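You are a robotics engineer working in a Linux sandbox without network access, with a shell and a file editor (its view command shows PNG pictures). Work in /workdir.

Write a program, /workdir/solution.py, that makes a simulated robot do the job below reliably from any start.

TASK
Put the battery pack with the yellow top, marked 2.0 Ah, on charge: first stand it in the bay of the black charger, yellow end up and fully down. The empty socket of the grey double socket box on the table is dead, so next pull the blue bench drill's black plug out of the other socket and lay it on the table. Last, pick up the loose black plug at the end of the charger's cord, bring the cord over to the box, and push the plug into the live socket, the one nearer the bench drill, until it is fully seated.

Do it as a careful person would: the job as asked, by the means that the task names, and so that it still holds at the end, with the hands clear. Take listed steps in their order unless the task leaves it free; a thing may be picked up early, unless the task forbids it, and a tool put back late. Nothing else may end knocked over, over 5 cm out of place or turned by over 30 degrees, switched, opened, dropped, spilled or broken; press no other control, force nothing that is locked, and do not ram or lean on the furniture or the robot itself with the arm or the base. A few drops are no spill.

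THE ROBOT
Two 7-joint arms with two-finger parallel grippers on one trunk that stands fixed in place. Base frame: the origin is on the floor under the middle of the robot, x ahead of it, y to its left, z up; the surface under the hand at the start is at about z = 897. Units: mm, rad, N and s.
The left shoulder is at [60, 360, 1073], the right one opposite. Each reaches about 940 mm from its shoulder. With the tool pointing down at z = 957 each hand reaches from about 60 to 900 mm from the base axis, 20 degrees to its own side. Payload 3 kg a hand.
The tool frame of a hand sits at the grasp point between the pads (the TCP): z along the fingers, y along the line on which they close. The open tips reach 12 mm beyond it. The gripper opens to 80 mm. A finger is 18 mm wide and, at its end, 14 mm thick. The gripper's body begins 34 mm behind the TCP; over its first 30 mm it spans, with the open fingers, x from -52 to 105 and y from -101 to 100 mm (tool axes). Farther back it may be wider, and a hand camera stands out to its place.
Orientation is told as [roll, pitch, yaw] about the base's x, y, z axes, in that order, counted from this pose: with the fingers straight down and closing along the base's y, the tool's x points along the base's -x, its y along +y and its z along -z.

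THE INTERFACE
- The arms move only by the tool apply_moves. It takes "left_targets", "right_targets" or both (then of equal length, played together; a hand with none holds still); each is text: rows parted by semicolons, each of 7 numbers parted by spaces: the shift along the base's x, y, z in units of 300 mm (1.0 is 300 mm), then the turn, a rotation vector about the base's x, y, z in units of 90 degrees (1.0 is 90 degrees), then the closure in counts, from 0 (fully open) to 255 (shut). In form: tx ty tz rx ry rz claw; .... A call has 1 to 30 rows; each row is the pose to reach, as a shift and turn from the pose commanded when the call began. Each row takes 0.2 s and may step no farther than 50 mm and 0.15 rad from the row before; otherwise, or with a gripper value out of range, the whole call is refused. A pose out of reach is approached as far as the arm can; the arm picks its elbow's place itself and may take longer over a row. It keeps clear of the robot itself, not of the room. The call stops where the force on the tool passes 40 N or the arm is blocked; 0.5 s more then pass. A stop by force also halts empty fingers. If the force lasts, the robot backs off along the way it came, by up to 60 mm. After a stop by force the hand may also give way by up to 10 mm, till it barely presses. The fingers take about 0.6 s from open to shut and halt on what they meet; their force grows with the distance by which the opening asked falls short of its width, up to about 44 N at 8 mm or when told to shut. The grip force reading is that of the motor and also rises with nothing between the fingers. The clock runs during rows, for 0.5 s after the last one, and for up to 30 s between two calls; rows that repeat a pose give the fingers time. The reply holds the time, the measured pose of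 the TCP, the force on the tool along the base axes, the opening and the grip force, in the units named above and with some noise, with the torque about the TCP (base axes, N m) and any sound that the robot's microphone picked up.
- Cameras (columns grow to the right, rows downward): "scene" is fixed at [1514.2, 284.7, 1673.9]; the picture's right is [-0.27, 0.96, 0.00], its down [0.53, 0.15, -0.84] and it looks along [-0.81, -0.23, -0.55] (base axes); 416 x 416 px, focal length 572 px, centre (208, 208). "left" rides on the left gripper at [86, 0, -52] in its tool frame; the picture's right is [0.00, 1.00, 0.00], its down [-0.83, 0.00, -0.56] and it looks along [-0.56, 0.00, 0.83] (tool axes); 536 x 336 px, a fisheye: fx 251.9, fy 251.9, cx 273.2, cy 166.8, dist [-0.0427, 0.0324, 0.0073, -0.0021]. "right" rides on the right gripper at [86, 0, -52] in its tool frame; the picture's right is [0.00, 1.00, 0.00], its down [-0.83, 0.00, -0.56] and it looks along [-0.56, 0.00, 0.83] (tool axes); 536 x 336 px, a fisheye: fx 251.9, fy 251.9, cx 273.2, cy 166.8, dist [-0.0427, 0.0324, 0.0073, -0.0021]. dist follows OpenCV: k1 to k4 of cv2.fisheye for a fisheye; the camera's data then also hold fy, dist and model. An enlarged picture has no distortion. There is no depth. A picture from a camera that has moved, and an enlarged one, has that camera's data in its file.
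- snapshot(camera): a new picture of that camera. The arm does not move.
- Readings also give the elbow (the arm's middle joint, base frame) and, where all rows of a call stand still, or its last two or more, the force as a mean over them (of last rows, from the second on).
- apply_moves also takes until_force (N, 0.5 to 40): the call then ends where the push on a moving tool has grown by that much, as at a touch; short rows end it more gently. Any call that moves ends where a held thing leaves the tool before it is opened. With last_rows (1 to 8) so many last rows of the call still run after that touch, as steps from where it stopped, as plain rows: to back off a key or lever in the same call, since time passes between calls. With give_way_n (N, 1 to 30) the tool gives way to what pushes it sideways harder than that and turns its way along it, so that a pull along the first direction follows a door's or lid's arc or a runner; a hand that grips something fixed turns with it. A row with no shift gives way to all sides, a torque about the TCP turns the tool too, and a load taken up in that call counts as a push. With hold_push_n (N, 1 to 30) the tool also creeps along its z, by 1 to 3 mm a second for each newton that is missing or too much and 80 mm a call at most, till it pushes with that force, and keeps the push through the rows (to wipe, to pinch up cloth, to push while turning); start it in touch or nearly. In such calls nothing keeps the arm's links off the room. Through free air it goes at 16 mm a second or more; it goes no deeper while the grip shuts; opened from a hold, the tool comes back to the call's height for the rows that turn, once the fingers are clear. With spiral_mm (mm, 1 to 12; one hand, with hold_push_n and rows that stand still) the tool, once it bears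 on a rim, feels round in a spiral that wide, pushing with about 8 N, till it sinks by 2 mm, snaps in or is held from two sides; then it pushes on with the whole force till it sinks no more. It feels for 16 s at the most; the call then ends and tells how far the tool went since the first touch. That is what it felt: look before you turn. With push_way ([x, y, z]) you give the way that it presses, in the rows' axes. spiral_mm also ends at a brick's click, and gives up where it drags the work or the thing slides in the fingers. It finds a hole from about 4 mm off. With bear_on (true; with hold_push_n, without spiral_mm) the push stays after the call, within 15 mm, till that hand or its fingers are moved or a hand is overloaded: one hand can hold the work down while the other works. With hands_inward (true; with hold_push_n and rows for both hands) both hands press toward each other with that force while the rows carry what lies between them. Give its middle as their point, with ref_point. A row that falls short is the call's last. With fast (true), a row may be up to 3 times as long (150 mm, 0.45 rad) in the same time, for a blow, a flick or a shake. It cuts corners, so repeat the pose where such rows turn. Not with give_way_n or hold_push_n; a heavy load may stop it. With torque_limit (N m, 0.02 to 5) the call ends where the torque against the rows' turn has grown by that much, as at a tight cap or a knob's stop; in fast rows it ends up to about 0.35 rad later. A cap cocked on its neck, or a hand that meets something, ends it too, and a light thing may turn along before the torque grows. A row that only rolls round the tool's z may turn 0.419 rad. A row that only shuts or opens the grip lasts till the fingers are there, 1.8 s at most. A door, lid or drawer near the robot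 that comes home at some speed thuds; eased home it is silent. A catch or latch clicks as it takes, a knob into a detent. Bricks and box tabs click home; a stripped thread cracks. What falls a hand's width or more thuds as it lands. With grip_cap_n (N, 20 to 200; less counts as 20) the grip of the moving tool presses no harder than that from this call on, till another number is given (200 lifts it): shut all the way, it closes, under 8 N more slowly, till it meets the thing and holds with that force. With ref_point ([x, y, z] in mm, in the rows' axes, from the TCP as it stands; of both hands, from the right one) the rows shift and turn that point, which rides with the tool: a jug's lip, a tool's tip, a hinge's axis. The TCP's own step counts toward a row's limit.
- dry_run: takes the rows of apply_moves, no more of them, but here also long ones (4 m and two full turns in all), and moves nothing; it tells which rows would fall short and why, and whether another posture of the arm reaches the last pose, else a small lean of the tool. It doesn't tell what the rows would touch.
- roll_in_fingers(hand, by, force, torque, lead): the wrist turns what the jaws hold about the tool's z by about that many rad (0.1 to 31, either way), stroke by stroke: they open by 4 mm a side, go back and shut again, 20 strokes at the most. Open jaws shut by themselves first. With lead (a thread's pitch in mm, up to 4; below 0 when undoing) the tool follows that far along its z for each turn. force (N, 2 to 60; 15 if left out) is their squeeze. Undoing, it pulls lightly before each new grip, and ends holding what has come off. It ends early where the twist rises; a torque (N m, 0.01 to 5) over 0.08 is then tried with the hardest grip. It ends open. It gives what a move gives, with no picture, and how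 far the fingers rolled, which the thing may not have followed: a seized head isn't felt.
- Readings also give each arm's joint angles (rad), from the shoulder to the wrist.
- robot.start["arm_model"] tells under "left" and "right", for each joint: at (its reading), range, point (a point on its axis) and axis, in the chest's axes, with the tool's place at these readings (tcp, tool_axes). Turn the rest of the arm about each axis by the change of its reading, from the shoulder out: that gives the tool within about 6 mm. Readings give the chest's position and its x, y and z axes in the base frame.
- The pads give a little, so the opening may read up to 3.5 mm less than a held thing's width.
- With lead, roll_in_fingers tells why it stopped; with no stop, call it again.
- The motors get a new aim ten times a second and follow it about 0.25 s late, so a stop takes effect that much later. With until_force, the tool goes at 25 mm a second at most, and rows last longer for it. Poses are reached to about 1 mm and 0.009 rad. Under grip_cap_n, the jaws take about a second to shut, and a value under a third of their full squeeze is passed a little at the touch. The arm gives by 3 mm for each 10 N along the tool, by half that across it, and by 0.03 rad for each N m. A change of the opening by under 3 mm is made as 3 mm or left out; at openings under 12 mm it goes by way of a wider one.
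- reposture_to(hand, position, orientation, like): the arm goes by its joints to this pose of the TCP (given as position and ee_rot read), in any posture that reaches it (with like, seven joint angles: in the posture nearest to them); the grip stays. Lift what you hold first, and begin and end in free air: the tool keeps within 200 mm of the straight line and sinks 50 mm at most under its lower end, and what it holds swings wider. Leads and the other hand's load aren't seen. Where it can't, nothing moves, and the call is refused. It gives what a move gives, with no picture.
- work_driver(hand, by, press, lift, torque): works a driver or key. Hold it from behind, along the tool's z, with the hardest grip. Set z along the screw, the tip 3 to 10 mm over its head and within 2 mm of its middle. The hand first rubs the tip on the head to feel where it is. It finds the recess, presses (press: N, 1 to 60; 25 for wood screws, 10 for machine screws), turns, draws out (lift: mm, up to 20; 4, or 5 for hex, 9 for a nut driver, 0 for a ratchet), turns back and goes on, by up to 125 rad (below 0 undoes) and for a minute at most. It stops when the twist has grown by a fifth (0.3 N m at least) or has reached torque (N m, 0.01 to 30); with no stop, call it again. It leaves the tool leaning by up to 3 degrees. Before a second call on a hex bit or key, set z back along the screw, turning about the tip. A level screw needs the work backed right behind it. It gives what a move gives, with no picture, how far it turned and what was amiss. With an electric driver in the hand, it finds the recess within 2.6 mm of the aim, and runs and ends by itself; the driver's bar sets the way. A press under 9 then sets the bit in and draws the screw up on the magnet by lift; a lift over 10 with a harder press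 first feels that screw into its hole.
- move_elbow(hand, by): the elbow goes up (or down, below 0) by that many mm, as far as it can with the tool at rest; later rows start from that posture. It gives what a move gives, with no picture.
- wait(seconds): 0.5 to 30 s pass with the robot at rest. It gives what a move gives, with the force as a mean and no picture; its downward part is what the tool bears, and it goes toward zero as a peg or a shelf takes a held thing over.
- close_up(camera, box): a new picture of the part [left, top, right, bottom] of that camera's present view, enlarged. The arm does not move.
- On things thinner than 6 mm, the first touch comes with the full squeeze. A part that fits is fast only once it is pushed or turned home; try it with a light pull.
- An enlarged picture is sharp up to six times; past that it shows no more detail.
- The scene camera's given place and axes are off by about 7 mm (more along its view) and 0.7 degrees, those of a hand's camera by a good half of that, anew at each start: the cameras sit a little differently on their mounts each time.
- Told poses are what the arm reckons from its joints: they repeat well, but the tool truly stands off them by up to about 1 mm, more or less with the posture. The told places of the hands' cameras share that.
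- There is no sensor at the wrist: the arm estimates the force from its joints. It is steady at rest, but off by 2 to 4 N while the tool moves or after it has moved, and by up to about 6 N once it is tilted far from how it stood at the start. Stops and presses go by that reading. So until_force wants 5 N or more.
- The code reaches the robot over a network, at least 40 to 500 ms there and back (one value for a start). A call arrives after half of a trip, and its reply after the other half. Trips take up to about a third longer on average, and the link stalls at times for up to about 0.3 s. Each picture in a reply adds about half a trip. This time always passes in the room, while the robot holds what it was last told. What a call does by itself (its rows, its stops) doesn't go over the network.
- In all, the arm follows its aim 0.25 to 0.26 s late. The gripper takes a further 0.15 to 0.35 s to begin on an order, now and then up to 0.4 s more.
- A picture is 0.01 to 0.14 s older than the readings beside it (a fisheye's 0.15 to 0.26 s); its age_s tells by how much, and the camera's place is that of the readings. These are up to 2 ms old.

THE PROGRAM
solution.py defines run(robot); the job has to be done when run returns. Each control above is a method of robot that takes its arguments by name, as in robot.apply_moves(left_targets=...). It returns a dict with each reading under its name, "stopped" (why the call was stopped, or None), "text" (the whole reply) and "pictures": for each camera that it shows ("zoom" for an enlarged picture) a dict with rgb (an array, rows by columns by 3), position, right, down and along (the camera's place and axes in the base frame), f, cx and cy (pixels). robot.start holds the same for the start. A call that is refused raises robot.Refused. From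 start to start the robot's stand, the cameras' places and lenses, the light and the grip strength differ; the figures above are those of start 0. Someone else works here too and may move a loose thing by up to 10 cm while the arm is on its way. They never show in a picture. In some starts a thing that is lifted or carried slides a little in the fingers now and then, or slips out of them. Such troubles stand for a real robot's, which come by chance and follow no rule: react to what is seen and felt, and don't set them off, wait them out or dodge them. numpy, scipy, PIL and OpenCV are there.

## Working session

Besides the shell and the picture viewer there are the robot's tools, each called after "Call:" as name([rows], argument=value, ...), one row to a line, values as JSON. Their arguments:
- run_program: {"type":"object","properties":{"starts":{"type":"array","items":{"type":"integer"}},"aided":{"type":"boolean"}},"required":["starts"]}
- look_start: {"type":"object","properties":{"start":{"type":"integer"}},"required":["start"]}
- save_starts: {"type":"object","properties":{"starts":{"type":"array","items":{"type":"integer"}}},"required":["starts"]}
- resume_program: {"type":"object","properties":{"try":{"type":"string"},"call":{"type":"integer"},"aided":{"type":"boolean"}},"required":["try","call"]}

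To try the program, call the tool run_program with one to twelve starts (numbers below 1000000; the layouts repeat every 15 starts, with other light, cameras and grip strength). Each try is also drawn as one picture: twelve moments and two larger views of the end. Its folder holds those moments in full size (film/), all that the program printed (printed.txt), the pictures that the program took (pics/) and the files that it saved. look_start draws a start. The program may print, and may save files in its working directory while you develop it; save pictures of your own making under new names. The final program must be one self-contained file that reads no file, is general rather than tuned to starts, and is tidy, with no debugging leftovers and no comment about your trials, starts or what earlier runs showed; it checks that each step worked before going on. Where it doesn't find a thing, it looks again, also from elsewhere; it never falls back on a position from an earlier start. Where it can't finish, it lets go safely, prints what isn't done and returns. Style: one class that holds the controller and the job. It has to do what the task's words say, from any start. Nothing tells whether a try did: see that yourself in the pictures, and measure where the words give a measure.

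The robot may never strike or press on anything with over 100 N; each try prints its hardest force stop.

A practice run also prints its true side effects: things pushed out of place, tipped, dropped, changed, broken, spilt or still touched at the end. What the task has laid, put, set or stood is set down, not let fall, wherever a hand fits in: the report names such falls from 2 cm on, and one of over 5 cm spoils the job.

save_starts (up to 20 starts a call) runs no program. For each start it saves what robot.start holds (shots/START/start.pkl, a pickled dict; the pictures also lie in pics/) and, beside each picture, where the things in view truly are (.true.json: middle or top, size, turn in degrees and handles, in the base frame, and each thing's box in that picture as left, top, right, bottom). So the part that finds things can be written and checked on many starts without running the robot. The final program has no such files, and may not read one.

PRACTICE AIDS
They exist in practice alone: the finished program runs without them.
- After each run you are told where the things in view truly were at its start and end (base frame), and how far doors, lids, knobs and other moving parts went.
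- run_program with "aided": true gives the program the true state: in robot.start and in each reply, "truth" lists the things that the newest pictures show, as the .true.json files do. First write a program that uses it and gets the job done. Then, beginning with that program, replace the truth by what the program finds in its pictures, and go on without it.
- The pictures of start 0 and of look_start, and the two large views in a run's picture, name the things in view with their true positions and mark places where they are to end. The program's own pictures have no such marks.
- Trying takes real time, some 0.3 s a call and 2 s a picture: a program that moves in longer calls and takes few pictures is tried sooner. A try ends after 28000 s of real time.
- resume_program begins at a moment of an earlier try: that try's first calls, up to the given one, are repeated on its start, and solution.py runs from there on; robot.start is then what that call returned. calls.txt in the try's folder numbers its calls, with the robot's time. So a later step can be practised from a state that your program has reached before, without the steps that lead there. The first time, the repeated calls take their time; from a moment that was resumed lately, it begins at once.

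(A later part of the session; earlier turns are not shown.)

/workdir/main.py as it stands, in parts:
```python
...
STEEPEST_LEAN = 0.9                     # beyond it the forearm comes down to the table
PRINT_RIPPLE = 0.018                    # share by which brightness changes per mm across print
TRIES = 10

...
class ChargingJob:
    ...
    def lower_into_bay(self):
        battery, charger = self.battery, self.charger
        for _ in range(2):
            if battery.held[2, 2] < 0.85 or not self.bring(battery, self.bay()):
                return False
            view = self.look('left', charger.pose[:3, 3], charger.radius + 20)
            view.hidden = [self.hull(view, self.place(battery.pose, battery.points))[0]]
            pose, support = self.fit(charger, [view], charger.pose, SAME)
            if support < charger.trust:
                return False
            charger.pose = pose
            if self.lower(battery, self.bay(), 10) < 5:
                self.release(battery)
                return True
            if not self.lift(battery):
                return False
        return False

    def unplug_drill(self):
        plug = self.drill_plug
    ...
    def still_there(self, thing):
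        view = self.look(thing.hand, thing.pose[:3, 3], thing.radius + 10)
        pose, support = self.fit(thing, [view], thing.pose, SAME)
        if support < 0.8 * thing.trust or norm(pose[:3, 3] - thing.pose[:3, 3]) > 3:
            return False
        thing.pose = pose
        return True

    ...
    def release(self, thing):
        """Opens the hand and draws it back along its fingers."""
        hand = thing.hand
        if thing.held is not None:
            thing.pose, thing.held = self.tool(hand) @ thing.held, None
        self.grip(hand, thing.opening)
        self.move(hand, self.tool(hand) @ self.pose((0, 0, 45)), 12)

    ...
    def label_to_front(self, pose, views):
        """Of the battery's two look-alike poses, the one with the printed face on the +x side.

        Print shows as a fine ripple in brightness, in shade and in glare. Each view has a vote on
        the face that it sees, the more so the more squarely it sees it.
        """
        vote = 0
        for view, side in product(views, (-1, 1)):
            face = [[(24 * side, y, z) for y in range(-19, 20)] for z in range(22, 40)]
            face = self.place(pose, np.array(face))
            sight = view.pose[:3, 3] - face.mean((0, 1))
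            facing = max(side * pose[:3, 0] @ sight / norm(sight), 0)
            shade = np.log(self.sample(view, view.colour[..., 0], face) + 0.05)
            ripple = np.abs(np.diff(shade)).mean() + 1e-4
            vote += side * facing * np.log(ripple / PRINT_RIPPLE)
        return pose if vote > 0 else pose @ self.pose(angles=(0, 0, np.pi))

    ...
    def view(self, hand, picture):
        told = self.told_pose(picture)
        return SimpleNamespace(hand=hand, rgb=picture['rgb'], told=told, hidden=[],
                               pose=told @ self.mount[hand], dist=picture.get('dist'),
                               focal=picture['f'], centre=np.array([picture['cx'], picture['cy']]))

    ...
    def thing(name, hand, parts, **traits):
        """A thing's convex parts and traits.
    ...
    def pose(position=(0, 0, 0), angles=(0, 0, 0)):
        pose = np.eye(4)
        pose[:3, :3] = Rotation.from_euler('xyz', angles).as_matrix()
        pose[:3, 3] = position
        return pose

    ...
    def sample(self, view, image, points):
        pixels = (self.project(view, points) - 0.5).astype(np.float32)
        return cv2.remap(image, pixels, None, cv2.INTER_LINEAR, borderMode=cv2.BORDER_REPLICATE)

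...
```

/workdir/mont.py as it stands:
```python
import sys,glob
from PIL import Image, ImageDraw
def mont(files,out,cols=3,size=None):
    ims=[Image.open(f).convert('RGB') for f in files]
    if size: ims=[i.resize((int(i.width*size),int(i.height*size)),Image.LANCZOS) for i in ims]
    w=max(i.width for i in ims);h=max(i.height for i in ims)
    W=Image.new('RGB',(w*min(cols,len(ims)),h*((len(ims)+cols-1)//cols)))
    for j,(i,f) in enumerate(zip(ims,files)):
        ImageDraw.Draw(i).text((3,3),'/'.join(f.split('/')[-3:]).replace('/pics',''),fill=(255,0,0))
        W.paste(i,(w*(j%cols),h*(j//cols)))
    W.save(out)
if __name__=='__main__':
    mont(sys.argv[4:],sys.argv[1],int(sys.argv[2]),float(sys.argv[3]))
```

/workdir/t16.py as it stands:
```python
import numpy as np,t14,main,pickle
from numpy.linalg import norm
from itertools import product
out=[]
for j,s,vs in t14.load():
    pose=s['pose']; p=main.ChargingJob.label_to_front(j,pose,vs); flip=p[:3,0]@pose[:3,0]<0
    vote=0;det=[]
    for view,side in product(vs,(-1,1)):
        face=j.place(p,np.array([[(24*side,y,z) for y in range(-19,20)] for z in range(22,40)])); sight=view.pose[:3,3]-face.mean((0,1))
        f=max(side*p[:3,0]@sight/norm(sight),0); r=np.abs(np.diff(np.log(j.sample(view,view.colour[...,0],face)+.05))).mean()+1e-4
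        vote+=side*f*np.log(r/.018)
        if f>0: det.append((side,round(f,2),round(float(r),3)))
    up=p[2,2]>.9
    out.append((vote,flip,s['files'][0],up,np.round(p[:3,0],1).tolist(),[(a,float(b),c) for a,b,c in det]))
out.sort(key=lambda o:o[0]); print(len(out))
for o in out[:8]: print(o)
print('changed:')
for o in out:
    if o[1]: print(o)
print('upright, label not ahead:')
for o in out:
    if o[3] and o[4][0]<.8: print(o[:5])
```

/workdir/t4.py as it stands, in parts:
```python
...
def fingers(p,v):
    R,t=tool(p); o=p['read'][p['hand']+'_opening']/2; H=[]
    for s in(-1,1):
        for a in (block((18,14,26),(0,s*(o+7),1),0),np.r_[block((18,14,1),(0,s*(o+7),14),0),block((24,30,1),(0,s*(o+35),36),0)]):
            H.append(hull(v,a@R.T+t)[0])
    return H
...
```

```bash
cd /workdir && python - <<'E'
s=open('main.py').read()
s=s.replace("            ripple = np.abs(np.diff(shade)).mean() + 1e-4\n","            ripple = np.abs(np.diff(ndimage.gaussian_filter(shade, (1.5, 1)), 2)).mean() + 1e-4\n")
s=s.replace("PRINT_RIPPLE = 0.018                    # share by which brightness changes per mm across print\n","PRINT_RIPPLE = 0.009                    # ripple in brightness that parts plain faces from print\n")
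open('main.py','w').write(s)
t=open('t16.py').read()
t=t.replace("np.diff(np.log(j.sample(view,view.colour[...,0],face)+.05)))","np.diff(main.ndimage.gaussian_filter(np.log(j.sample(view,view.colour[...,0],face)+.05),(1.5,1)),2))").replace("r/.018","r/.009").replace("round(float(r),3)","round(float(r),4)")
open('t16.py','w').write(t)
E
awk 'length>100' main.py; python t16.py | cut -c1-200; diff main_v2.py main.py
```

```text
180
(np.float64(0.8183583679868578), np.False_, 'runs/016_start19/pics/115_zoom.png', np.True_, [1.0, -0.0, 0.0], [(-1, 0.09, 0.0019), (-1, 0.13, 0.0029), (-1, 0.46, 0.0028)])
(np.float64(0.8358752637217557), np.False_, 'runs/014_start19/pics/065_zoom.png', np.True_, [1.0, -0.0, 0.0], [(-1, 0.17, 0.0027), (-1, 0.16, 0.0037), (-1, 0.39, 0.0025)])
(np.float64(0.8856422942514361), np.False_, 'runs/016_start19/pics/065_zoom.png', np.True_, [1.0, 0.0, 0.0], [(-1, 0.16, 0.0025), (-1, 0.16, 0.0034), (-1, 0.39, 0.0024)])
(np.float64(0.8877558205952214), np.False_, 'runs/017_start19/pics/065_zoom.png', np.True_, [1.0, -0.0, 0.0], [(-1, 0.17, 0.0026), (-1, 0.16, 0.0031), (-1, 0.39, 0.0025)])
(np.float64(0.9352403869093571), np.False_, 'runs/020_start1212/pics/066_zoom.png', np.True_, [1.0, 0.0, 0.0], [(-1, 0.16, 0.0022), (-1, 0.19, 0.0028), (-1, 0.42, 0.0028)])
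(np.float64(0.9544282596381114), np.False_, 'runs/019_start25/pics/065_zoom.png', np.True_, [1.0, -0.0, 0.0], [(-1, 0.16, 0.0023), (-1, 0.16, 0.0028), (-1, 0.38, 0.0021)])
(np.float64(0.9612948351311689), np.False_, 'runs/018_start25/pics/065_zoom.png', np.True_, [1.0, -0.0, 0.0], [(-1, 0.16, 0.0018), (-1, 0.15, 0.0031), (-1, 0.38, 0.0021)])
(np.float64(0.9620906085062223), np.False_, 'runs/016_start19/pics/163_zoom.png', np.True_, [1.0, 0.0, -0.1], [(-1, 0.17, 0.0028), (-1, 0.24, 0.0037), (-1, 0.52, 0.0031)])
changed:
(np.float64(1.326309804026066), np.True_, 'runs/021_start2002/pics/213_zoom.png', np.True_, [-0.0, 1.0, 0.0], [(1, 0.43, 0.0361), (-1, 0.39, 0.0014)])
upright, label not ahead:
(np.float64(1.0141567384567274), np.False_, 'runs/019_start24/pics/381_zoom.png', np.True_, [0.7, 0.7, -0.0])
(np.float64(1.0423494552830557), np.False_, 'runs/019_start24/pics/342_zoom.png', np.True_, [0.0, 1.0, -0.0])
(np.float64(1.3231210823148478), np.False_, 'runs/021_start2002/pics/261_zoom.png', np.True_, [-1.0, -0.0, 0.1])
(np.float64(1.326309804026066), np.True_, 'runs/021_start2002/pics/213_zoom.png', np.True_, [-0.0, 1.0, 0.0])
(np.float64(1.33758363846998), np.False_, 'runs/021_start2002/pics/303_zoom.png', np.True_, [-1.0, -0.0, 0.0])
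29a30
> PRINT_RIPPLE = 0.009                    # ripple in brightness that parts plain faces from print
489,499c490,504
<         """Of the battery's two look-alike poses, the one with the printed face on the +x side."""
<         def facing(option):
<             view, side = option
<             sight = view.pose[:3, 3] - pose[:3, 3] - 30 * pose[:3, 2] - 24 * side * pose[:3, 0]
<             return side * pose[:3, 0] @ sight / norm(sight)
< 
<         view, side = max(((view, side) for view in views for side in (-1, 1)), key=facing)
<         face = np.array([[(24 * side, y, z) for y in range(-19, 20)] for z in range(20, 40)])
<         shade = self.sample(view, view.colour[..., 0], self.place(pose, face))
<         printed = np.mean(shade < 0.6 * np.percentile(shade, 85)) > 0.1
<         return pose if printed == (side > 0) else pose @ self.pose(angles=(0, 0, np.pi))
---
>         """Of the battery's two look-alike poses, the one with the printed face on the +x side.
> 
>         Print shows as a fine ripple in brightness, in shade and in glare. Each view has a vote on
>         the face that it sees, the more so the more squarely it sees it.
>         """
>         vote = 0
>         for view, side in product(views, (-1, 1)):
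>             face = [[(24 * side, y, z) for y in range(-19, 20)] for z in range(22, 40)]
>             face = self.place(pose, np.array(face))
>             sight = view.pose[:3, 3] - face.mean((0, 1))
>             facing = max(side * pose[:3, 0] @ sight / norm(sight), 0)
>             shade = np.log(self.sample(view, view.colour[..., 0], face) + 0.05)
>             ripple = np.abs(np.diff(ndimage.gaussian_filter(shade, (1.5, 1)), 2)).mean() + 1e-4
>             vote += side * facing * np.log(ripple / PRINT_RIPPLE)
>         return pose if vote > 0 else pose @ self.pose(angles=(0, 0, np.pi))
```

```bash
cd /workdir && sed -n 174,227p runs/021_start2005/calls.txt | awk '{printf "%s %s %s | ", $1,$2,$4} NR%6==0{print ""}'; echo;  sed -n 174,207p runs/021_start2006/calls.txt | awk '{printf "%s %s %s | ", $1,$2,$4} NR%6==0{print ""}'; echo; F=$(ls runs/021_start2005/pics/*_zoom.png | tail -10); python mont.py view/a.png 5 0.6 $F
```

```text
174 220.8 apply_moves | 175 224.2 apply_moves | 176 227.5 apply_moves | 177 227.6 close_up | 178 231.0 apply_moves | 179 231.1 close_up | 
180 232.7 apply_moves | 181 235.9 apply_moves | 182 235.9 close_up | 183 236.5 dry_run | 184 242.2 apply_moves | 185 242.3 close_up | 
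186 243.8 apply_moves | 187 246.8 apply_moves | 188 250.4 apply_moves | 189 252.2 apply_moves | 190 254.8 apply_moves | 191 256.8 apply_moves | 
192 258.4 apply_moves | 193 258.4 dry_run | 194 260.6 apply_moves | 195 260.7 snapshot | 196 260.9 dry_run | 197 263.7 apply_moves | 
198 263.7 close_up | 199 263.8 dry_run | 200 263.9 dry_run | 201 266.7 apply_moves | 202 266.7 close_up | 203 266.9 dry_run | 
204 269.6 apply_moves | 205 269.7 close_up | 206 272.8 apply_moves | 207 276.2 apply_moves | 208 278.6 apply_moves | 209 282.2 apply_moves | 
210 283.8 apply_moves | 211 285.5 apply_moves | 212 285.6 dry_run | 213 287.2 apply_moves | 214 289.4 apply_moves | 215 289.4 snapshot | 
216 289.6 dry_run | 217 292.4 apply_moves | 218 292.6 close_up | 219 292.7 dry_run | 220 292.7 dry_run | 221 295.5 apply_moves | 
222 295.6 close_up | 223 295.7 dry_run | 224 298.5 apply_moves | 225 298.5 close_up | 226 301.3 apply_moves | 227 304.7 apply_moves | 

174 225.1 apply_moves | 175 228.2 apply_moves | 176 231.5 apply_moves | 177 231.6 close_up | 178 235.2 apply_moves | 179 235.2 close_up | 
180 236.9 apply_moves | 181 240.2 apply_moves | 182 240.2 close_up | 183 240.6 dry_run | 184 246.2 apply_moves | 185 246.3 close_up | 
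186 248.0 apply_moves | 187 251.7 apply_moves | 188 254.7 apply_moves | 189 257.2 apply_moves | 190 259.2 apply_moves | 191 260.8 apply_moves | 
192 260.9 dry_run | 193 262.5 apply_moves | 194 264.8 apply_moves | 195 264.9 snapshot | 196 265.1 dry_run | 197 268.0 apply_moves | 
198 268.1 close_up | 199 268.2 dry_run | 200 268.3 dry_run | 201 271.1 apply_moves | 202 271.2 close_up | 203 271.4 dry_run | 
204 274.2 apply_moves | 205 274.3 close_up | 206 277.2 apply_moves | 207 280.8 apply_moves | 
```

View /workdir/view/a.png

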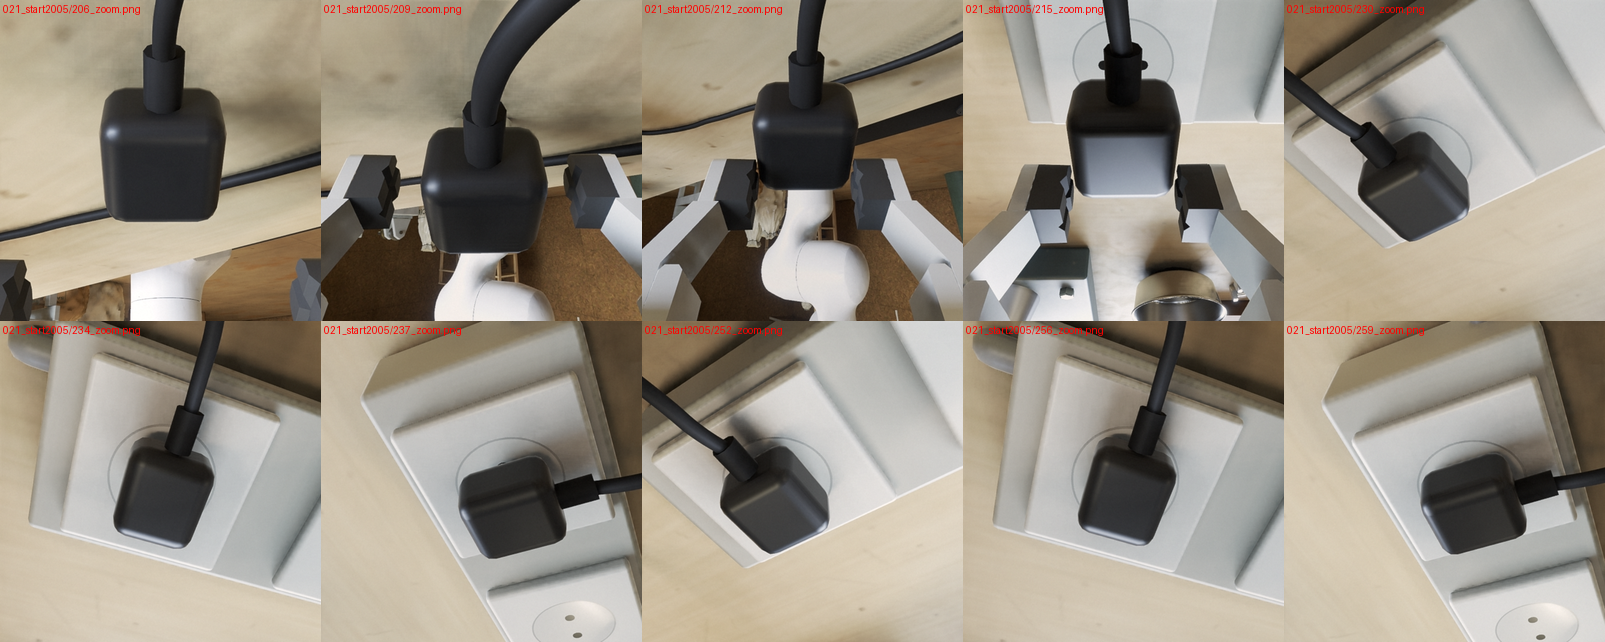

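```bash
cd /workdir && python - <<'E'
s=open('main.py').read()
a="""        if support < 0.8 * thing.trust or norm(pose[:3, 3] - thing.pose[:3, 3]) > 3:
            return False
"""
assert s.count(a)==1
s=s.replace(a,"""        if support < 0.8 * thing.trust or norm(pose[:3, 3] - thing.pose[:3, 3]) > 3:
            print(f'The {thing.name} is not where it was seen; looking for it again.')
            return False
""")
a="""            return True
        self.release(thing)
        return False

    def lift("""
assert s.count(a)==1
s=s.replace(a,"""            return True
        print(f'The {thing.name} is no longer between the fingers.')
        self.release(thing)
        return False

    def lift(""")
open('main.py','w').write(s)
E
awk 'length>100' main.py; cp main.py main_v3.py; cp main.py solution.py; python -c "import solution; print('ok')"
```

```text
ok
```

Call:
run_program(starts=[3001,3002,3003,3004,3005,3006,3007,3008,3009,3010,3011,3012], aided=false)

```text
start 3001: the program ran to its end; ended at 306 s after 211 calls; force stops 0; side effects: none; picture: runs/022_start3001/film.png
truly, at the start (base frame, mm): battery pack middle [460.0, 270.0, 943.0], turned 90.0 degrees; charger bay top [630.0, 170.0, 918.0], turned 90.0 degrees; drill plug middle [750.0, -140.0, 955.0], turned -90.0 degrees; charger plug middle [483.0, -69.0, 919.0], turned 91.0 degrees; socket middle [750.0, -140.0, 940.0], turned 90.0 degrees; drill cord middle [720.0, -245.0, 966.0]; battery charger middle [647.0, 170.0, 922.0], turned 90.0 degrees; wooden mallet middle [640.0, -430.0, 927.0], turned 180.0 degrees; charger cord middle [486.0, 12.0, 905.0]; wood oil beaker middle [900.0, 290.0, 967.0], turned 99.0 degrees
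truly, at the end (base frame, mm): battery pack middle [631.0, 170.0, 963.0], turned 90.0 degrees; charger bay top [630.0, 170.0, 918.0], turned 90.0 degrees; drill plug middle [647.0, -201.0, 918.0], turned -85.0 degrees; charger plug middle [750.0, -140.0, 955.0], turned -90.0 degrees; socket middle [750.0, -140.0, 940.0], turned 90.0 degrees; wooden mallet middle [640.0, -430.0, 927.0], turned 180.0 degrees; drill cord middle [671.0, -287.0, 969.0]; battery charger middle [647.0, 170.0, 922.0], turned 90.0 degrees; safety goggles middle [500.0, 650.0, 934.0], turned 90.0 degrees
Done: the battery pack is on charge.

start 3002: the program ran to its end; ended at 310 s after 234 calls; force stops 0; side effects: none; picture: runs/022_start3002/film.png
truly, at the start (base frame, mm): battery pack middle [460.0, 320.0, 943.0], turned 90.0 degrees; charger bay top [630.0, 220.0, 918.0], turned 90.0 degrees; drill plug middle [750.0, -90.0, 955.0], turned -90.0 degrees; charger plug middle [483.0, -19.0, 919.0], turned 91.0 degrees; socket middle [750.0, -90.0, 940.0], turned 90.0 degrees; drill cord middle [720.0, -194.0, 966.0]; battery charger middle [647.0, 220.0, 922.0], turned 90.0 degrees; wooden mallet middle [640.0, -380.0, 927.0], turned -180.0 degrees; charger cord middle [486.0, 62.0, 905.0]
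truly, at the end (base frame, mm): battery pack middle [634.0, 220.0, 963.0], turned 90.0 degrees; charger bay top [630.0, 220.0, 918.0], turned 90.0 degrees; drill plug middle [651.0, -148.0, 918.0], turned -87.0 degrees; charger plug middle [750.0, -90.0, 955.0], turned -90.0 degrees; socket middle [750.0, -90.0, 940.0], turned 90.0 degrees; wooden mallet middle [640.0, -380.0, 927.0], turned -180.0 degrees; drill cord middle [672.0, -233.0, 969.0]; battery charger middle [647.0, 220.0, 922.0], turned 90.0 degrees; charger cord middle [528.0, 54.0, 916.0]; safety goggles middle [500.0, 700.0, 934.0], turned 90.0 degrees
The charger's plug is no longer between the fingers.
Done: the battery pack is on charge.

start 3003: the program ran to its end; ended at 336 s after 242 calls; force stops 0; side effects: none; picture: runs/022_start3003/film.png
truly, at the start (base frame, mm): battery pack middle [510.0, 270.0, 943.0], turned 90.0 degrees; charger bay top [680.0, 170.0, 918.0], turned 90.0 degrees; drill plug middle [800.0, -140.0, 955.0], turned -90.0 degrees; charger plug middle [533.0, -69.0, 919.0], turned 91.0 degrees; socket middle [800.0, -140.0, 940.0], turned 90.0 degrees; battery charger middle [697.0, 170.0, 922.0], turned 90.0 degrees; charger cord middle [536.0, 12.0, 905.0]; drill cord middle [770.0, -244.0, 966.0]; wooden mallet middle [690.0, -430.0, 927.0], turned -180.0 degrees
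truly, at the end (base frame, mm): battery pack middle [684.0, 170.0, 963.0], turned 90.0 degrees; charger bay top [680.0, 170.0, 918.0], turned 90.0 degrees; drill plug middle [697.0, -198.0, 918.0], turned -85.0 degrees; charger plug middle [800.0, -140.0, 955.0], turned -90.0 degrees; socket middle [800.0, -140.0, 940.0], turned 90.0 degrees; wooden mallet middle [690.0, -430.0, 927.0], turned -180.0 degrees; drill cord middle [721.0, -286.0, 969.0]; safety goggles middle [550.0, 650.0, 934.0], turned 90.0 degrees; battery charger middle [697.0, 170.0, 922.0], turned 90.0 degrees
The battery pack is not where it was seen; looking for it again.
Done: the battery pack is on charge.

start 3004: the program ran to its end; ended at 275 s after 208 calls; force stops 0; side effects: none; picture: runs/022_start3004/film.png
truly, at the start (base frame, mm): battery pack middle [460.0, 270.0, 943.0], turned 90.0 degrees; charger bay top [630.0, 170.0, 918.0], turned 90.0 degrees; drill plug middle [750.0, -140.0, 955.0], turned -90.0 degrees; charger plug middle [483.0, -69.0, 919.0], turned 91.0 degrees; socket middle [750.0, -140.0, 940.0], turned 90.0 degrees; drill cord middle [720.0, -245.0, 966.0]; wooden mallet middle [640.0, -430.0, 927.0], turned 180.0 degrees; battery charger middle [647.0, 170.0, 922.0], turned 90.0 degrees; charger cord middle [486.0, 12.0, 905.0]; wood oil beaker middle [900.0, 290.0, 967.0], turned 99.0 degrees
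truly, at the end (base frame, mm): battery pack middle [631.0, 170.0, 963.0], turned 89.0 degrees; charger bay top [630.0, 170.0, 918.0], turned 90.0 degrees; drill plug middle [648.0, -200.0, 918.0], turned -85.0 degrees; charger plug middle [750.0, -140.0, 955.0], turned -90.0 degrees; socket middle [750.0, -140.0, 940.0], turned 90.0 degrees; wooden mallet middle [640.0, -430.0, 927.0], turned 180.0 degrees; drill cord middle [671.0, -287.0, 969.0]; battery charger middle [647.0, 170.0, 922.0], turned 90.0 degrees; safety goggles middle [500.0, 650.0, 934.0], turned 90.0 degrees
Done: the battery pack is on charge.

start 3005: the program ran to its end; ended at 376 s after 224 calls; force stops 0; side effects: none; picture: runs/022_start3005/film.png
truly, at the start (base frame, mm): battery pack middle [460.0, 320.0, 943.0], turned 90.0 degrees; charger bay top [630.0, 220.0, 918.0], turned 90.0 degrees; drill plug middle [750.0, -90.0, 955.0], turned -90.0 degrees; charger plug middle [483.0, -19.0, 919.0], turned 91.0 degrees; socket middle [750.0, -90.0, 940.0], turned 90.0 degrees; battery charger middle [647.0, 220.0, 922.0], turned 90.0 degrees; charger cord middle [486.0, 62.0, 905.0]; drill cord middle [720.0, -195.0, 966.0]; wooden mallet middle [640.0, -380.0, 927.0], turned 180.0 degrees
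truly, at the end (base frame, mm): battery pack middle [633.0, 220.0, 963.0], turned 90.0 degrees; charger bay top [630.0, 220.0, 918.0], turned 90.0 degrees; drill plug middle [647.0, -150.0, 918.0], turned -85.0 degrees; charger plug middle [750.0, -90.0, 955.0], turned -90.0 degrees; socket middle [750.0, -90.0, 940.0], turned 90.0 degrees; wooden mallet middle [640.0, -380.0, 927.0], turned 180.0 degrees; drill cord middle [670.0, -237.0, 969.0]; battery charger middle [647.0, 220.0, 922.0], turned 90.0 degrees; charger cord middle [530.0, 53.0, 916.0]; safety goggles middle [500.0, 700.0, 934.0], turned 90.0 degrees
Done: the battery pack is on charge.

start 3006: the program ran to its end; ended at 328 s after 215 calls; force stops 0; side effects: none; picture: runs/022_start3006/film.png
truly, at the start (base frame, mm): battery pack middle [510.0, 270.0, 943.0], turned 90.0 degrees; charger bay top [680.0, 170.0, 918.0], turned 90.0 degrees; drill plug middle [800.0, -140.0, 955.0], turned -90.0 degrees; charger plug middle [533.0, -69.0, 919.0], turned 91.0 degrees; socket middle [800.0, -140.0, 940.0], turned 90.0 degrees; drill cord middle [770.0, -244.0, 966.0]; wooden mallet middle [690.0, -430.0, 927.0], turned -180.0 degrees; battery charger middle [697.0, 170.0, 922.0], turned 90.0 degrees; charger cord middle [536.0, 12.0, 905.0]; safety goggles middle [550.0, 650.0, 934.0], turned 90.0 degrees
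truly, at the end (base frame, mm): battery pack middle [682.0, 171.0, 963.0], turned 90.0 degrees; charger bay top [680.0, 170.0, 918.0], turned 90.0 degrees; drill plug middle [697.0, -199.0, 918.0], turned -86.0 degrees; charger plug middle [800.0, -140.0, 955.0], turned -90.0 degrees; socket middle [800.0, -140.0, 940.0], turned 90.0 degrees; wooden mallet middle [690.0, -430.0, 927.0], turned -180.0 degrees; drill cord middle [720.0, -285.0, 969.0]; safety goggles middle [550.0, 650.0, 934.0], turned 90.0 degrees; battery charger middle [697.0, 170.0, 922.0], turned 90.0 degrees
Done: the battery pack is on charge.

start 3007: the program ran to its end; ended at 454 s after 269 calls; force stops 0; side effects: none; picture: runs/022_start3007/film.png
truly, at the start (base frame, mm): battery pack middle [460.0, 270.0, 943.0], turned 90.0 degrees; charger bay top [630.0, 170.0, 918.0], turned 90.0 degrees; drill plug middle [750.0, -140.0, 955.0], turned -90.0 degrees; charger plug middle [483.0, -69.0, 919.0], turned 91.0 degrees; socket middle [750.0, -140.0, 940.0], turned 90.0 degrees; battery charger middle [647.0, 170.0, 922.0], turned 90.0 degrees; charger cord middle [486.0, 12.0, 905.0]; drill cord middle [720.0, -245.0, 966.0]; wooden mallet middle [640.0, -430.0, 927.0], turned 180.0 degrees
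truly, at the end (base frame, mm): battery pack middle [632.0, 170.0, 963.0], turned 90.0 degrees; charger bay top [630.0, 170.0, 918.0], turned 90.0 degrees; drill plug middle [643.0, -204.0, 918.0], turned -86.0 degrees; charger plug middle [750.0, -140.0, 955.0], turned -90.0 degrees; socket middle [750.0, -140.0, 940.0], turned 90.0 degrees; wooden mallet middle [640.0, -430.0, 927.0], turned 180.0 degrees; drill cord middle [668.0, -288.0, 969.0]; battery charger middle [647.0, 170.0, 922.0], turned 90.0 degrees; safety goggles middle [500.0, 650.0, 934.0], turned 90.0 degrees
The battery pack is no longer between the fingers.
The charger's plug is no longer between the fingers.
Done: the battery pack is on charge.

start 3008: the program ran to its end; ended at 305 s after 209 calls; force stops 0; side effects: none; picture: runs/022_start3008/film.png
truly, at the start (base frame, mm): battery pack middle [460.0, 320.0, 943.0], turned 90.0 degrees; charger bay top [630.0, 220.0, 918.0], turned 90.0 degrees; drill plug middle [750.0, -90.0, 955.0], turned -90.0 degrees; charger plug middle [483.0, -19.0, 919.0], turned 91.0 degrees; socket middle [750.0, -90.0, 940.0], turned 90.0 degrees; drill cord middle [720.0, -195.0, 966.0]; charger cord middle [486.0, 62.0, 905.0]; battery charger middle [647.0, 220.0, 922.0], turned 90.0 degrees; wooden mallet middle [640.0, -380.0, 927.0], turned 180.0 degrees
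truly, at the end (base frame, mm): battery pack middle [631.0, 220.0, 963.0], turned 90.0 degrees; charger bay top [630.0, 220.0, 918.0], turned 90.0 degrees; drill plug middle [647.0, -151.0, 918.0], turned -85.0 degrees; charger plug middle [750.0, -90.0, 955.0], turned -90.0 degrees; socket middle [750.0, -90.0, 940.0], turned 90.0 degrees; wooden mallet middle [640.0, -380.0, 927.0], turned 180.0 degrees; drill cord middle [670.0, -237.0, 969.0]; battery charger middle [647.0, 220.0, 922.0], turned 90.0 degrees; charger cord middle [528.0, 54.0, 916.0]; safety goggles middle [500.0, 700.0, 934.0], turned 90.0 degrees
Done: the battery pack is on charge.

start 3009: the program ran to its end; ended at 285 s after 215 calls; force stops 0; side effects: none; picture: runs/022_start3009/film.png
truly, at the start (base frame, mm): battery pack middle [510.0, 270.0, 943.0], turned 90.0 degrees; charger bay top [680.0, 170.0, 918.0], turned 90.0 degrees; drill plug middle [800.0, -140.0, 955.0], turned -90.0 degrees; charger plug middle [533.0, -69.0, 919.0], turned 91.0 degrees; socket middle [800.0, -140.0, 940.0], turned 90.0 degrees; battery charger middle [697.0, 170.0, 922.0], turned 90.0 degrees; drill cord middle [770.0, -244.0, 966.0]; wooden mallet middle [690.0, -430.0, 927.0], turned -180.0 degrees; charger cord middle [536.0, 12.0, 905.0]
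truly, at the end (base frame, mm): battery pack middle [681.0, 170.0, 963.0], turned 90.0 degrees; charger bay top [680.0, 170.0, 918.0], turned 90.0 degrees; drill plug middle [700.0, -194.0, 918.0], turned -85.0 degrees; charger plug middle [800.0, -140.0, 955.0], turned -90.0 degrees; socket middle [800.0, -140.0, 940.0], turned 90.0 degrees; wooden mallet middle [690.0, -430.0, 927.0], turned -180.0 degrees; drill cord middle [723.0, -283.0, 968.0]; safety goggles middle [550.0, 650.0, 934.0], turned 90.0 degrees; battery charger middle [697.0, 170.0, 922.0], turned 90.0 degrees
Done: the battery pack is on charge.

start 3010: the program ran to its end; ended at 298 s after 209 calls; force stops 0; side effects: none; picture: runs/022_start3010/film.png
truly, at the start (base frame, mm): battery pack middle [460.0, 270.0, 943.0], turned 90.0 degrees; charger bay top [630.0, 170.0, 918.0], turned 90.0 degrees; drill plug middle [750.0, -140.0, 955.0], turned -90.0 degrees; charger plug middle [483.0, -69.0, 919.0], turned 91.0 degrees; socket middle [750.0, -140.0, 940.0], turned 90.0 degrees; drill cord middle [720.0, -245.0, 966.0]; wooden mallet middle [640.0, -430.0, 927.0], turned 180.0 degrees; battery charger middle [647.0, 170.0, 922.0], turned 90.0 degrees; wood oil beaker middle [900.0, 290.0, 967.0], turned 99.0 degrees; brush pot middle [890.0, 430.0, 952.0], turned 114.0 degrees; charger cord middle [486.0, 12.0, 905.0]
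truly, at the end (base frame, mm): battery pack middle [631.0, 170.0, 963.0], turned 90.0 degrees; charger bay top [630.0, 170.0, 918.0], turned 90.0 degrees; drill plug middle [647.0, -200.0, 918.0], turned -85.0 degrees; charger plug middle [750.0, -140.0, 955.0], turned -90.0 degrees; socket middle [750.0, -140.0, 940.0], turned 90.0 degrees; wooden mallet middle [640.0, -430.0, 927.0], turned 180.0 degrees; drill cord middle [671.0, -287.0, 969.0]; battery charger middle [647.0, 170.0, 922.0], turned 90.0 degrees; safety goggles middle [500.0, 650.0, 934.0], turned 90.0 degrees
Done: the battery pack is on charge.

start 3011: the program ran to its end; ended at 276 s after 209 calls; force stops 0; side effects: none; picture: runs/022_start3011/film.png
truly, at the start (base frame, mm): battery pack middle [460.0, 320.0, 943.0], turned 90.0 degrees; charger bay top [630.0, 220.0, 918.0], turned 90.0 degrees; drill plug middle [750.0, -90.0, 955.0], turned -90.0 degrees; charger plug middle [483.0, -19.0, 919.0], turned 91.0 degrees; socket middle [750.0, -90.0, 940.0], turned 90.0 degrees; battery charger middle [647.0, 220.0, 922.0], turned 90.0 degrees; drill cord middle [720.0, -195.0, 966.0]; charger cord middle [486.0, 62.0, 905.0]; wooden mallet middle [640.0, -380.0, 927.0], turned 180.0 degrees; wood oil beaker middle [900.0, 340.0, 967.0], turned 99.0 degrees
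truly, at the end (base frame, mm): battery pack middle [632.0, 219.0, 963.0], turned 91.0 degrees; charger bay top [630.0, 220.0, 918.0], turned 90.0 degrees; drill plug middle [648.0, -150.0, 918.0], turned -85.0 degrees; charger plug middle [750.0, -90.0, 955.0], turned -90.0 degrees; socket middle [750.0, -90.0, 940.0], turned 90.0 degrees; wooden mallet middle [640.0, -380.0, 927.0], turned 180.0 degrees; drill cord middle [671.0, -237.0, 969.0]; battery charger middle [647.0, 220.0, 922.0], turned 90.0 degrees; charger cord middle [528.0, 55.0, 916.0]; safety goggles middle [500.0, 700.0, 934.0], turned 90.0 degrees
Done: the battery pack is on charge.

start 3012: the program ran to its end; ended at 279 s after 210 calls; force stops 0; side effects: none; picture: runs/022_start3012/film.png
truly, at the start (base frame, mm): battery pack middle [460.0, 270.0, 943.0], turned 90.0 degrees; charger bay top [630.0, 170.0, 918.0], turned 90.0 degrees; drill plug middle [750.0, -140.0, 955.0], turned -90.0 degrees; charger plug middle [483.0, -69.0, 919.0], turned 91.0 degrees; socket middle [750.0, -140.0, 940.0], turned 90.0 degrees; battery charger middle [647.0, 170.0, 922.0], turned 90.0 degrees; wood oil beaker middle [900.0, 290.0, 967.0], turned 99.0 degrees; drill cord middle [720.0, -244.0, 966.0]; brush pot middle [890.0, 430.0, 952.0], turned 114.0 degrees; wooden mallet middle [640.0, -430.0, 927.0], turned -180.0 degrees; charger cord middle [486.0, 12.0, 905.0]; battery pack middle [1010.0, 210.0, 943.0], turned 115.0 degrees
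truly, at the end (base frame, mm): battery pack middle [633.0, 169.0, 963.0], turned 92.0 degrees; charger bay top [630.0, 170.0, 918.0], turned 90.0 degrees; drill plug middle [639.0, -204.0, 918.0], turned -88.0 degrees; charger plug middle [750.0, -140.0, 955.0], turned -90.0 degrees; socket middle [750.0, -140.0, 940.0], turned 90.0 degrees; wooden mallet middle [640.0, -430.0, 927.0], turned -180.0 degrees; drill cord middle [666.0, -285.0, 969.0]; battery charger middle [647.0, 170.0, 922.0], turned 90.0 degrees; safety goggles middle [500.0, 650.0, 934.0], turned 90.0 degrees
Done: the battery pack is on charge.
```

View /workdir/runs/022_start3007/film.png

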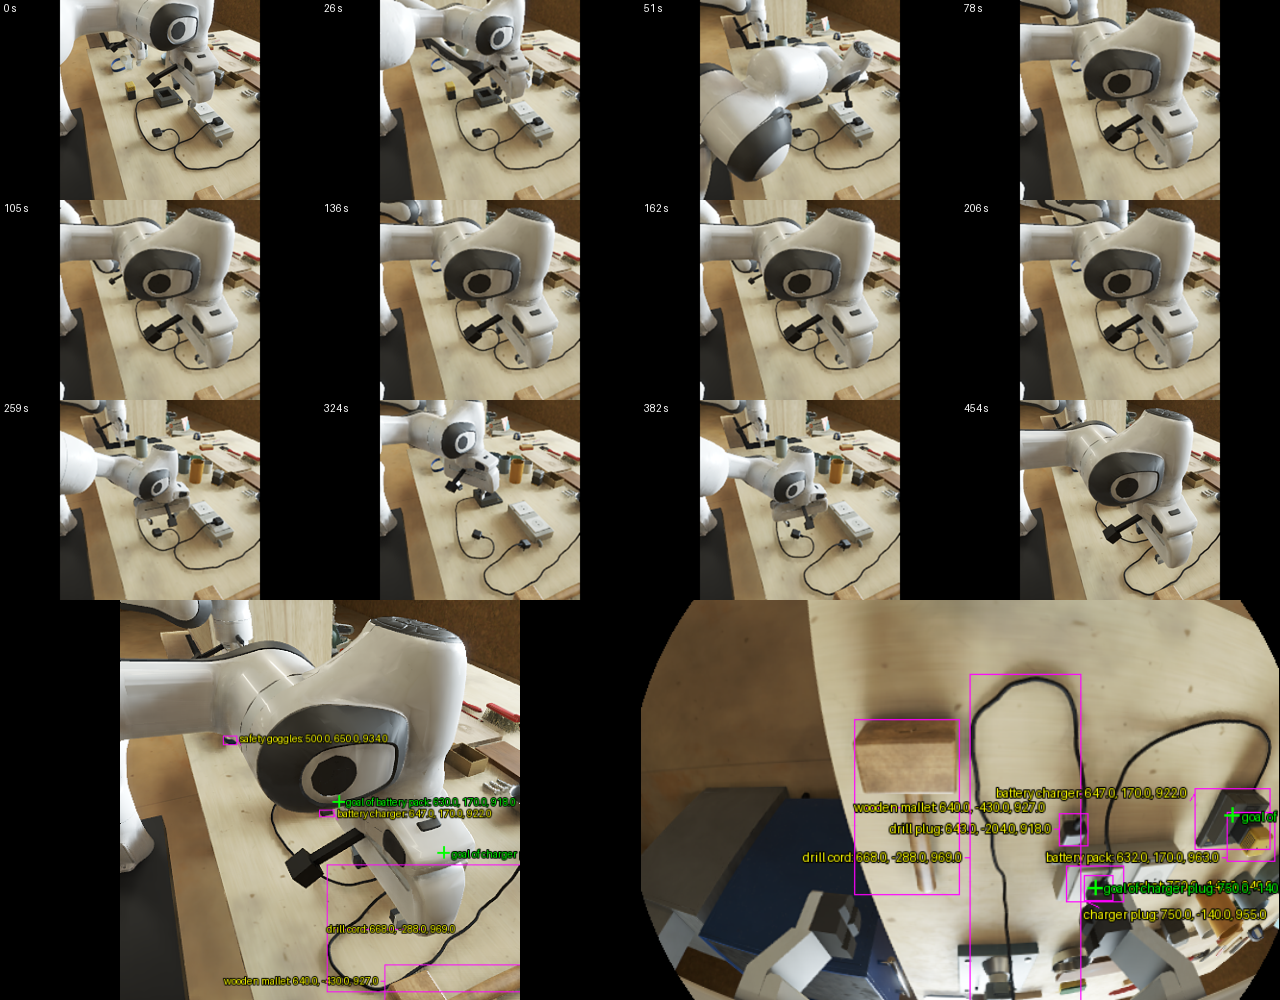

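```bash
cd /workdir && for s in 3005 3006 3009 3007; do echo "$s: $(grep snapshot runs/022_start$s/calls.txt | awk '{printf "%s ",$1}')"; done; sed -n 118,200p runs/022_start3005/calls.txt | awk '{printf "%s %s %s | ", $1,$2,$4} NR%7==0{print ""}'; echo; python mont.py view/a.png 6 0.64 $(for s in 01 02 03 04 05 06 07 08 09 10 11 12; do ls runs/022_start30$s/film/11_*; done); F=$(ls runs/022_start3005/pics/*_zoom.png | tail -20); python mont.py view/b.png 7 0.42 $F; cmp main.py solution.py && cmp solution.py runs/022_start3012/solution.py && echo same
```

```text
3005: 3 41 52 90 102 114 126 158 172 212 
3006: 3 42 53 83 95 107 120 152 167 201 
3009: 3 42 53 83 95 107 121 153 167 201 
3007: 3 40 51 74 86 116 128 140 153 185 199 224 257 
118 189.6 dry_run | 119 190.1 dry_run | 120 193.2 apply_moves | 121 193.6 close_up | 122 194.2 dry_run | 123 197.2 apply_moves | 124 197.7 close_up | 
125 202.8 apply_moves | 126 203.2 snapshot | 127 203.9 dry_run | 128 206.8 apply_moves | 129 207.1 close_up | 130 207.7 dry_run | 131 210.8 apply_moves | 
132 211.2 close_up | 133 211.8 dry_run | 134 214.9 apply_moves | 135 215.3 close_up | 136 217.2 dry_run | 137 219.1 apply_moves | 138 223.3 apply_moves | 
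139 225.2 apply_moves | 140 225.6 close_up | 141 229.6 apply_moves | 142 229.9 close_up | 143 232.1 apply_moves | 144 235.3 apply_moves | 145 235.7 close_up | 
146 236.6 dry_run | 147 237.0 dry_run | 148 239.9 apply_moves | 149 240.3 close_up | 150 242.4 apply_moves | 151 247.9 apply_moves | 152 249.8 apply_moves | 
153 252.1 apply_moves | 154 254.0 apply_moves | 155 254.4 dry_run | 156 256.5 apply_moves | 157 259.0 apply_moves | 158 259.4 snapshot | 159 260.1 dry_run | 
160 263.2 apply_moves | 161 263.6 close_up | 162 264.1 dry_run | 163 267.2 apply_moves | 164 267.6 close_up | 165 268.2 dry_run | 166 271.3 apply_moves | 
167 271.7 close_up | 168 276.6 apply_moves | 169 277.0 close_up | 170 277.6 dry_run | 171 281.1 apply_moves | 172 281.5 snapshot | 173 282.2 dry_run | 
174 285.3 apply_moves | 175 285.7 close_up | 176 286.3 dry_run | 177 289.4 apply_moves | 178 289.8 close_up | 179 290.4 dry_run | 180 293.5 apply_moves | 
181 293.9 close_up | 182 295.8 dry_run | 183 297.6 apply_moves | 184 301.1 apply_moves | 185 304.6 apply_moves | 186 305.0 close_up | 187 308.9 apply_moves | 
188 309.3 close_up | 189 311.9 apply_moves | 190 315.2 apply_moves | 191 315.6 close_up | 192 316.2 dry_run | 193 322.3 apply_moves | 194 322.7 close_up | 
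195 324.8 apply_moves | 196 327.7 apply_moves | 197 330.2 apply_moves | 198 330.6 close_up | 199 331.5 dry_run | 200 333.2 apply_moves | 
same
```

View /workdir/view/a.png

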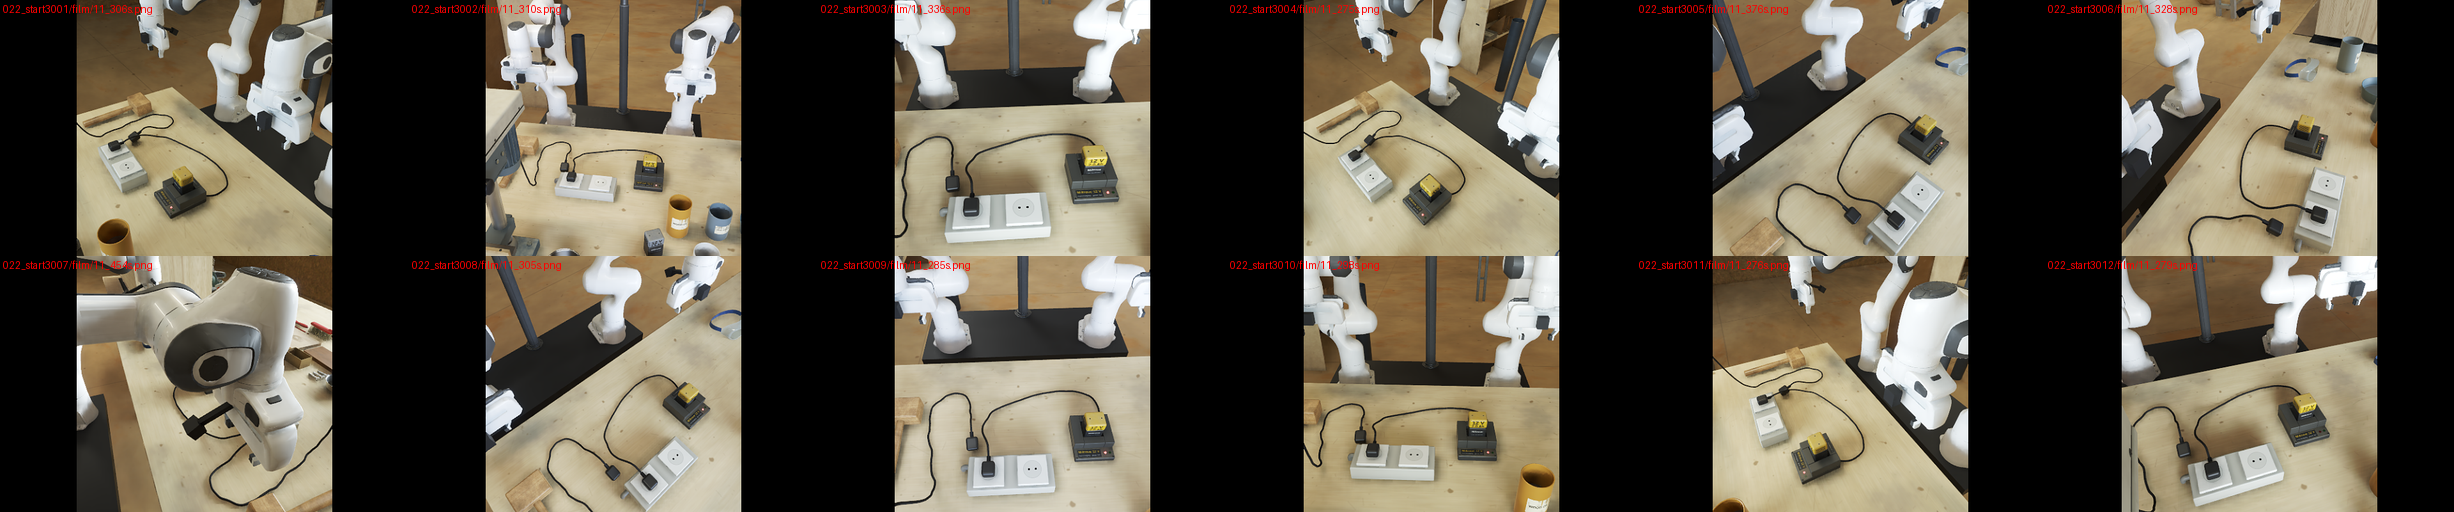

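View /workdir/view/b.png

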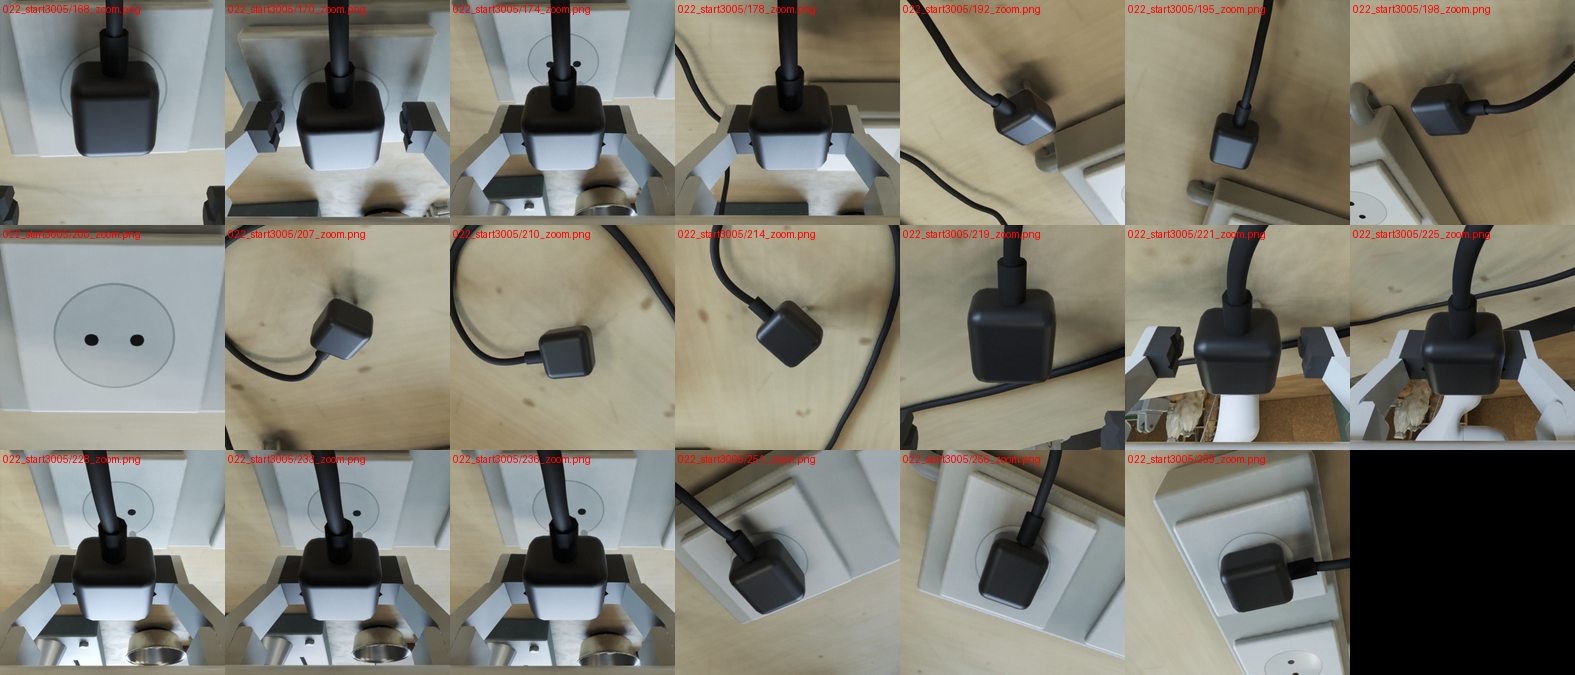

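```bash
cd /workdir && sed -n 62,90p runs/022_start3005/calls.txt | awk '{printf "%s %s %s | ", $1,$2,$4} NR%7==0{print ""}'; echo; sed -n 62,82p runs/022_start3008/calls.txt | awk '{printf "%s %s %s | ", $1,$2,$4} NR%7==0{print ""}'; echo; ls runs/022_start3005/pics/*png | sed -n 22,34p | xargs -n1 basename | tr '\n' ' '; python mont.py view/a.png 8 0.36 $(ls runs/022_start3005/pics/*png | sed -n 24,31p) $(ls runs/022_start3007/pics/*png | sed -n 24,39p | grep zoom | tail -8)
```

```text
62 95.1 dry_run | 63 98.0 apply_moves | 64 102.0 apply_moves | 65 102.5 close_up | 66 106.4 apply_moves | 67 106.8 close_up | 68 108.9 apply_moves | 
69 112.4 apply_moves | 70 112.8 close_up | 71 113.7 dry_run | 72 117.2 apply_moves | 73 117.6 close_up | 74 118.6 close_up | 75 120.5 apply_moves | 
76 123.6 apply_moves | 77 126.3 apply_moves | 78 126.9 close_up | 79 128.0 dry_run | 80 129.7 apply_moves | 81 130.1 close_up | 82 131.0 close_up | 
83 132.9 apply_moves | 84 138.0 apply_moves | 85 139.9 apply_moves | 86 142.2 apply_moves | 87 142.6 dry_run | 88 144.7 apply_moves | 89 146.7 apply_moves | 
90 147.1 snapshot | 
62 81.7 apply_moves | 63 85.7 apply_moves | 64 85.9 close_up | 65 89.5 apply_moves | 66 89.7 close_up | 67 91.8 apply_moves | 68 94.9 apply_moves | 
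69 95.0 close_up | 70 95.6 dry_run | 71 98.9 apply_moves | 72 99.1 close_up | 73 99.9 close_up | 74 101.5 apply_moves | 75 106.4 apply_moves | 
76 108.1 apply_moves | 77 110.3 apply_moves | 78 110.5 dry_run | 79 112.3 apply_moves | 80 114.2 apply_moves | 81 114.4 snapshot | 82 115.1 dry_run | 

064_left.png 067_zoom.png 071_zoom.png 075_zoom.png 080_zoom.png 083_zoom.png 087_zoom.png 090_zoom.png 091_zoom.png 097_zoom.png 100_zoom.png 101_zoom.png 111_left.png 
```

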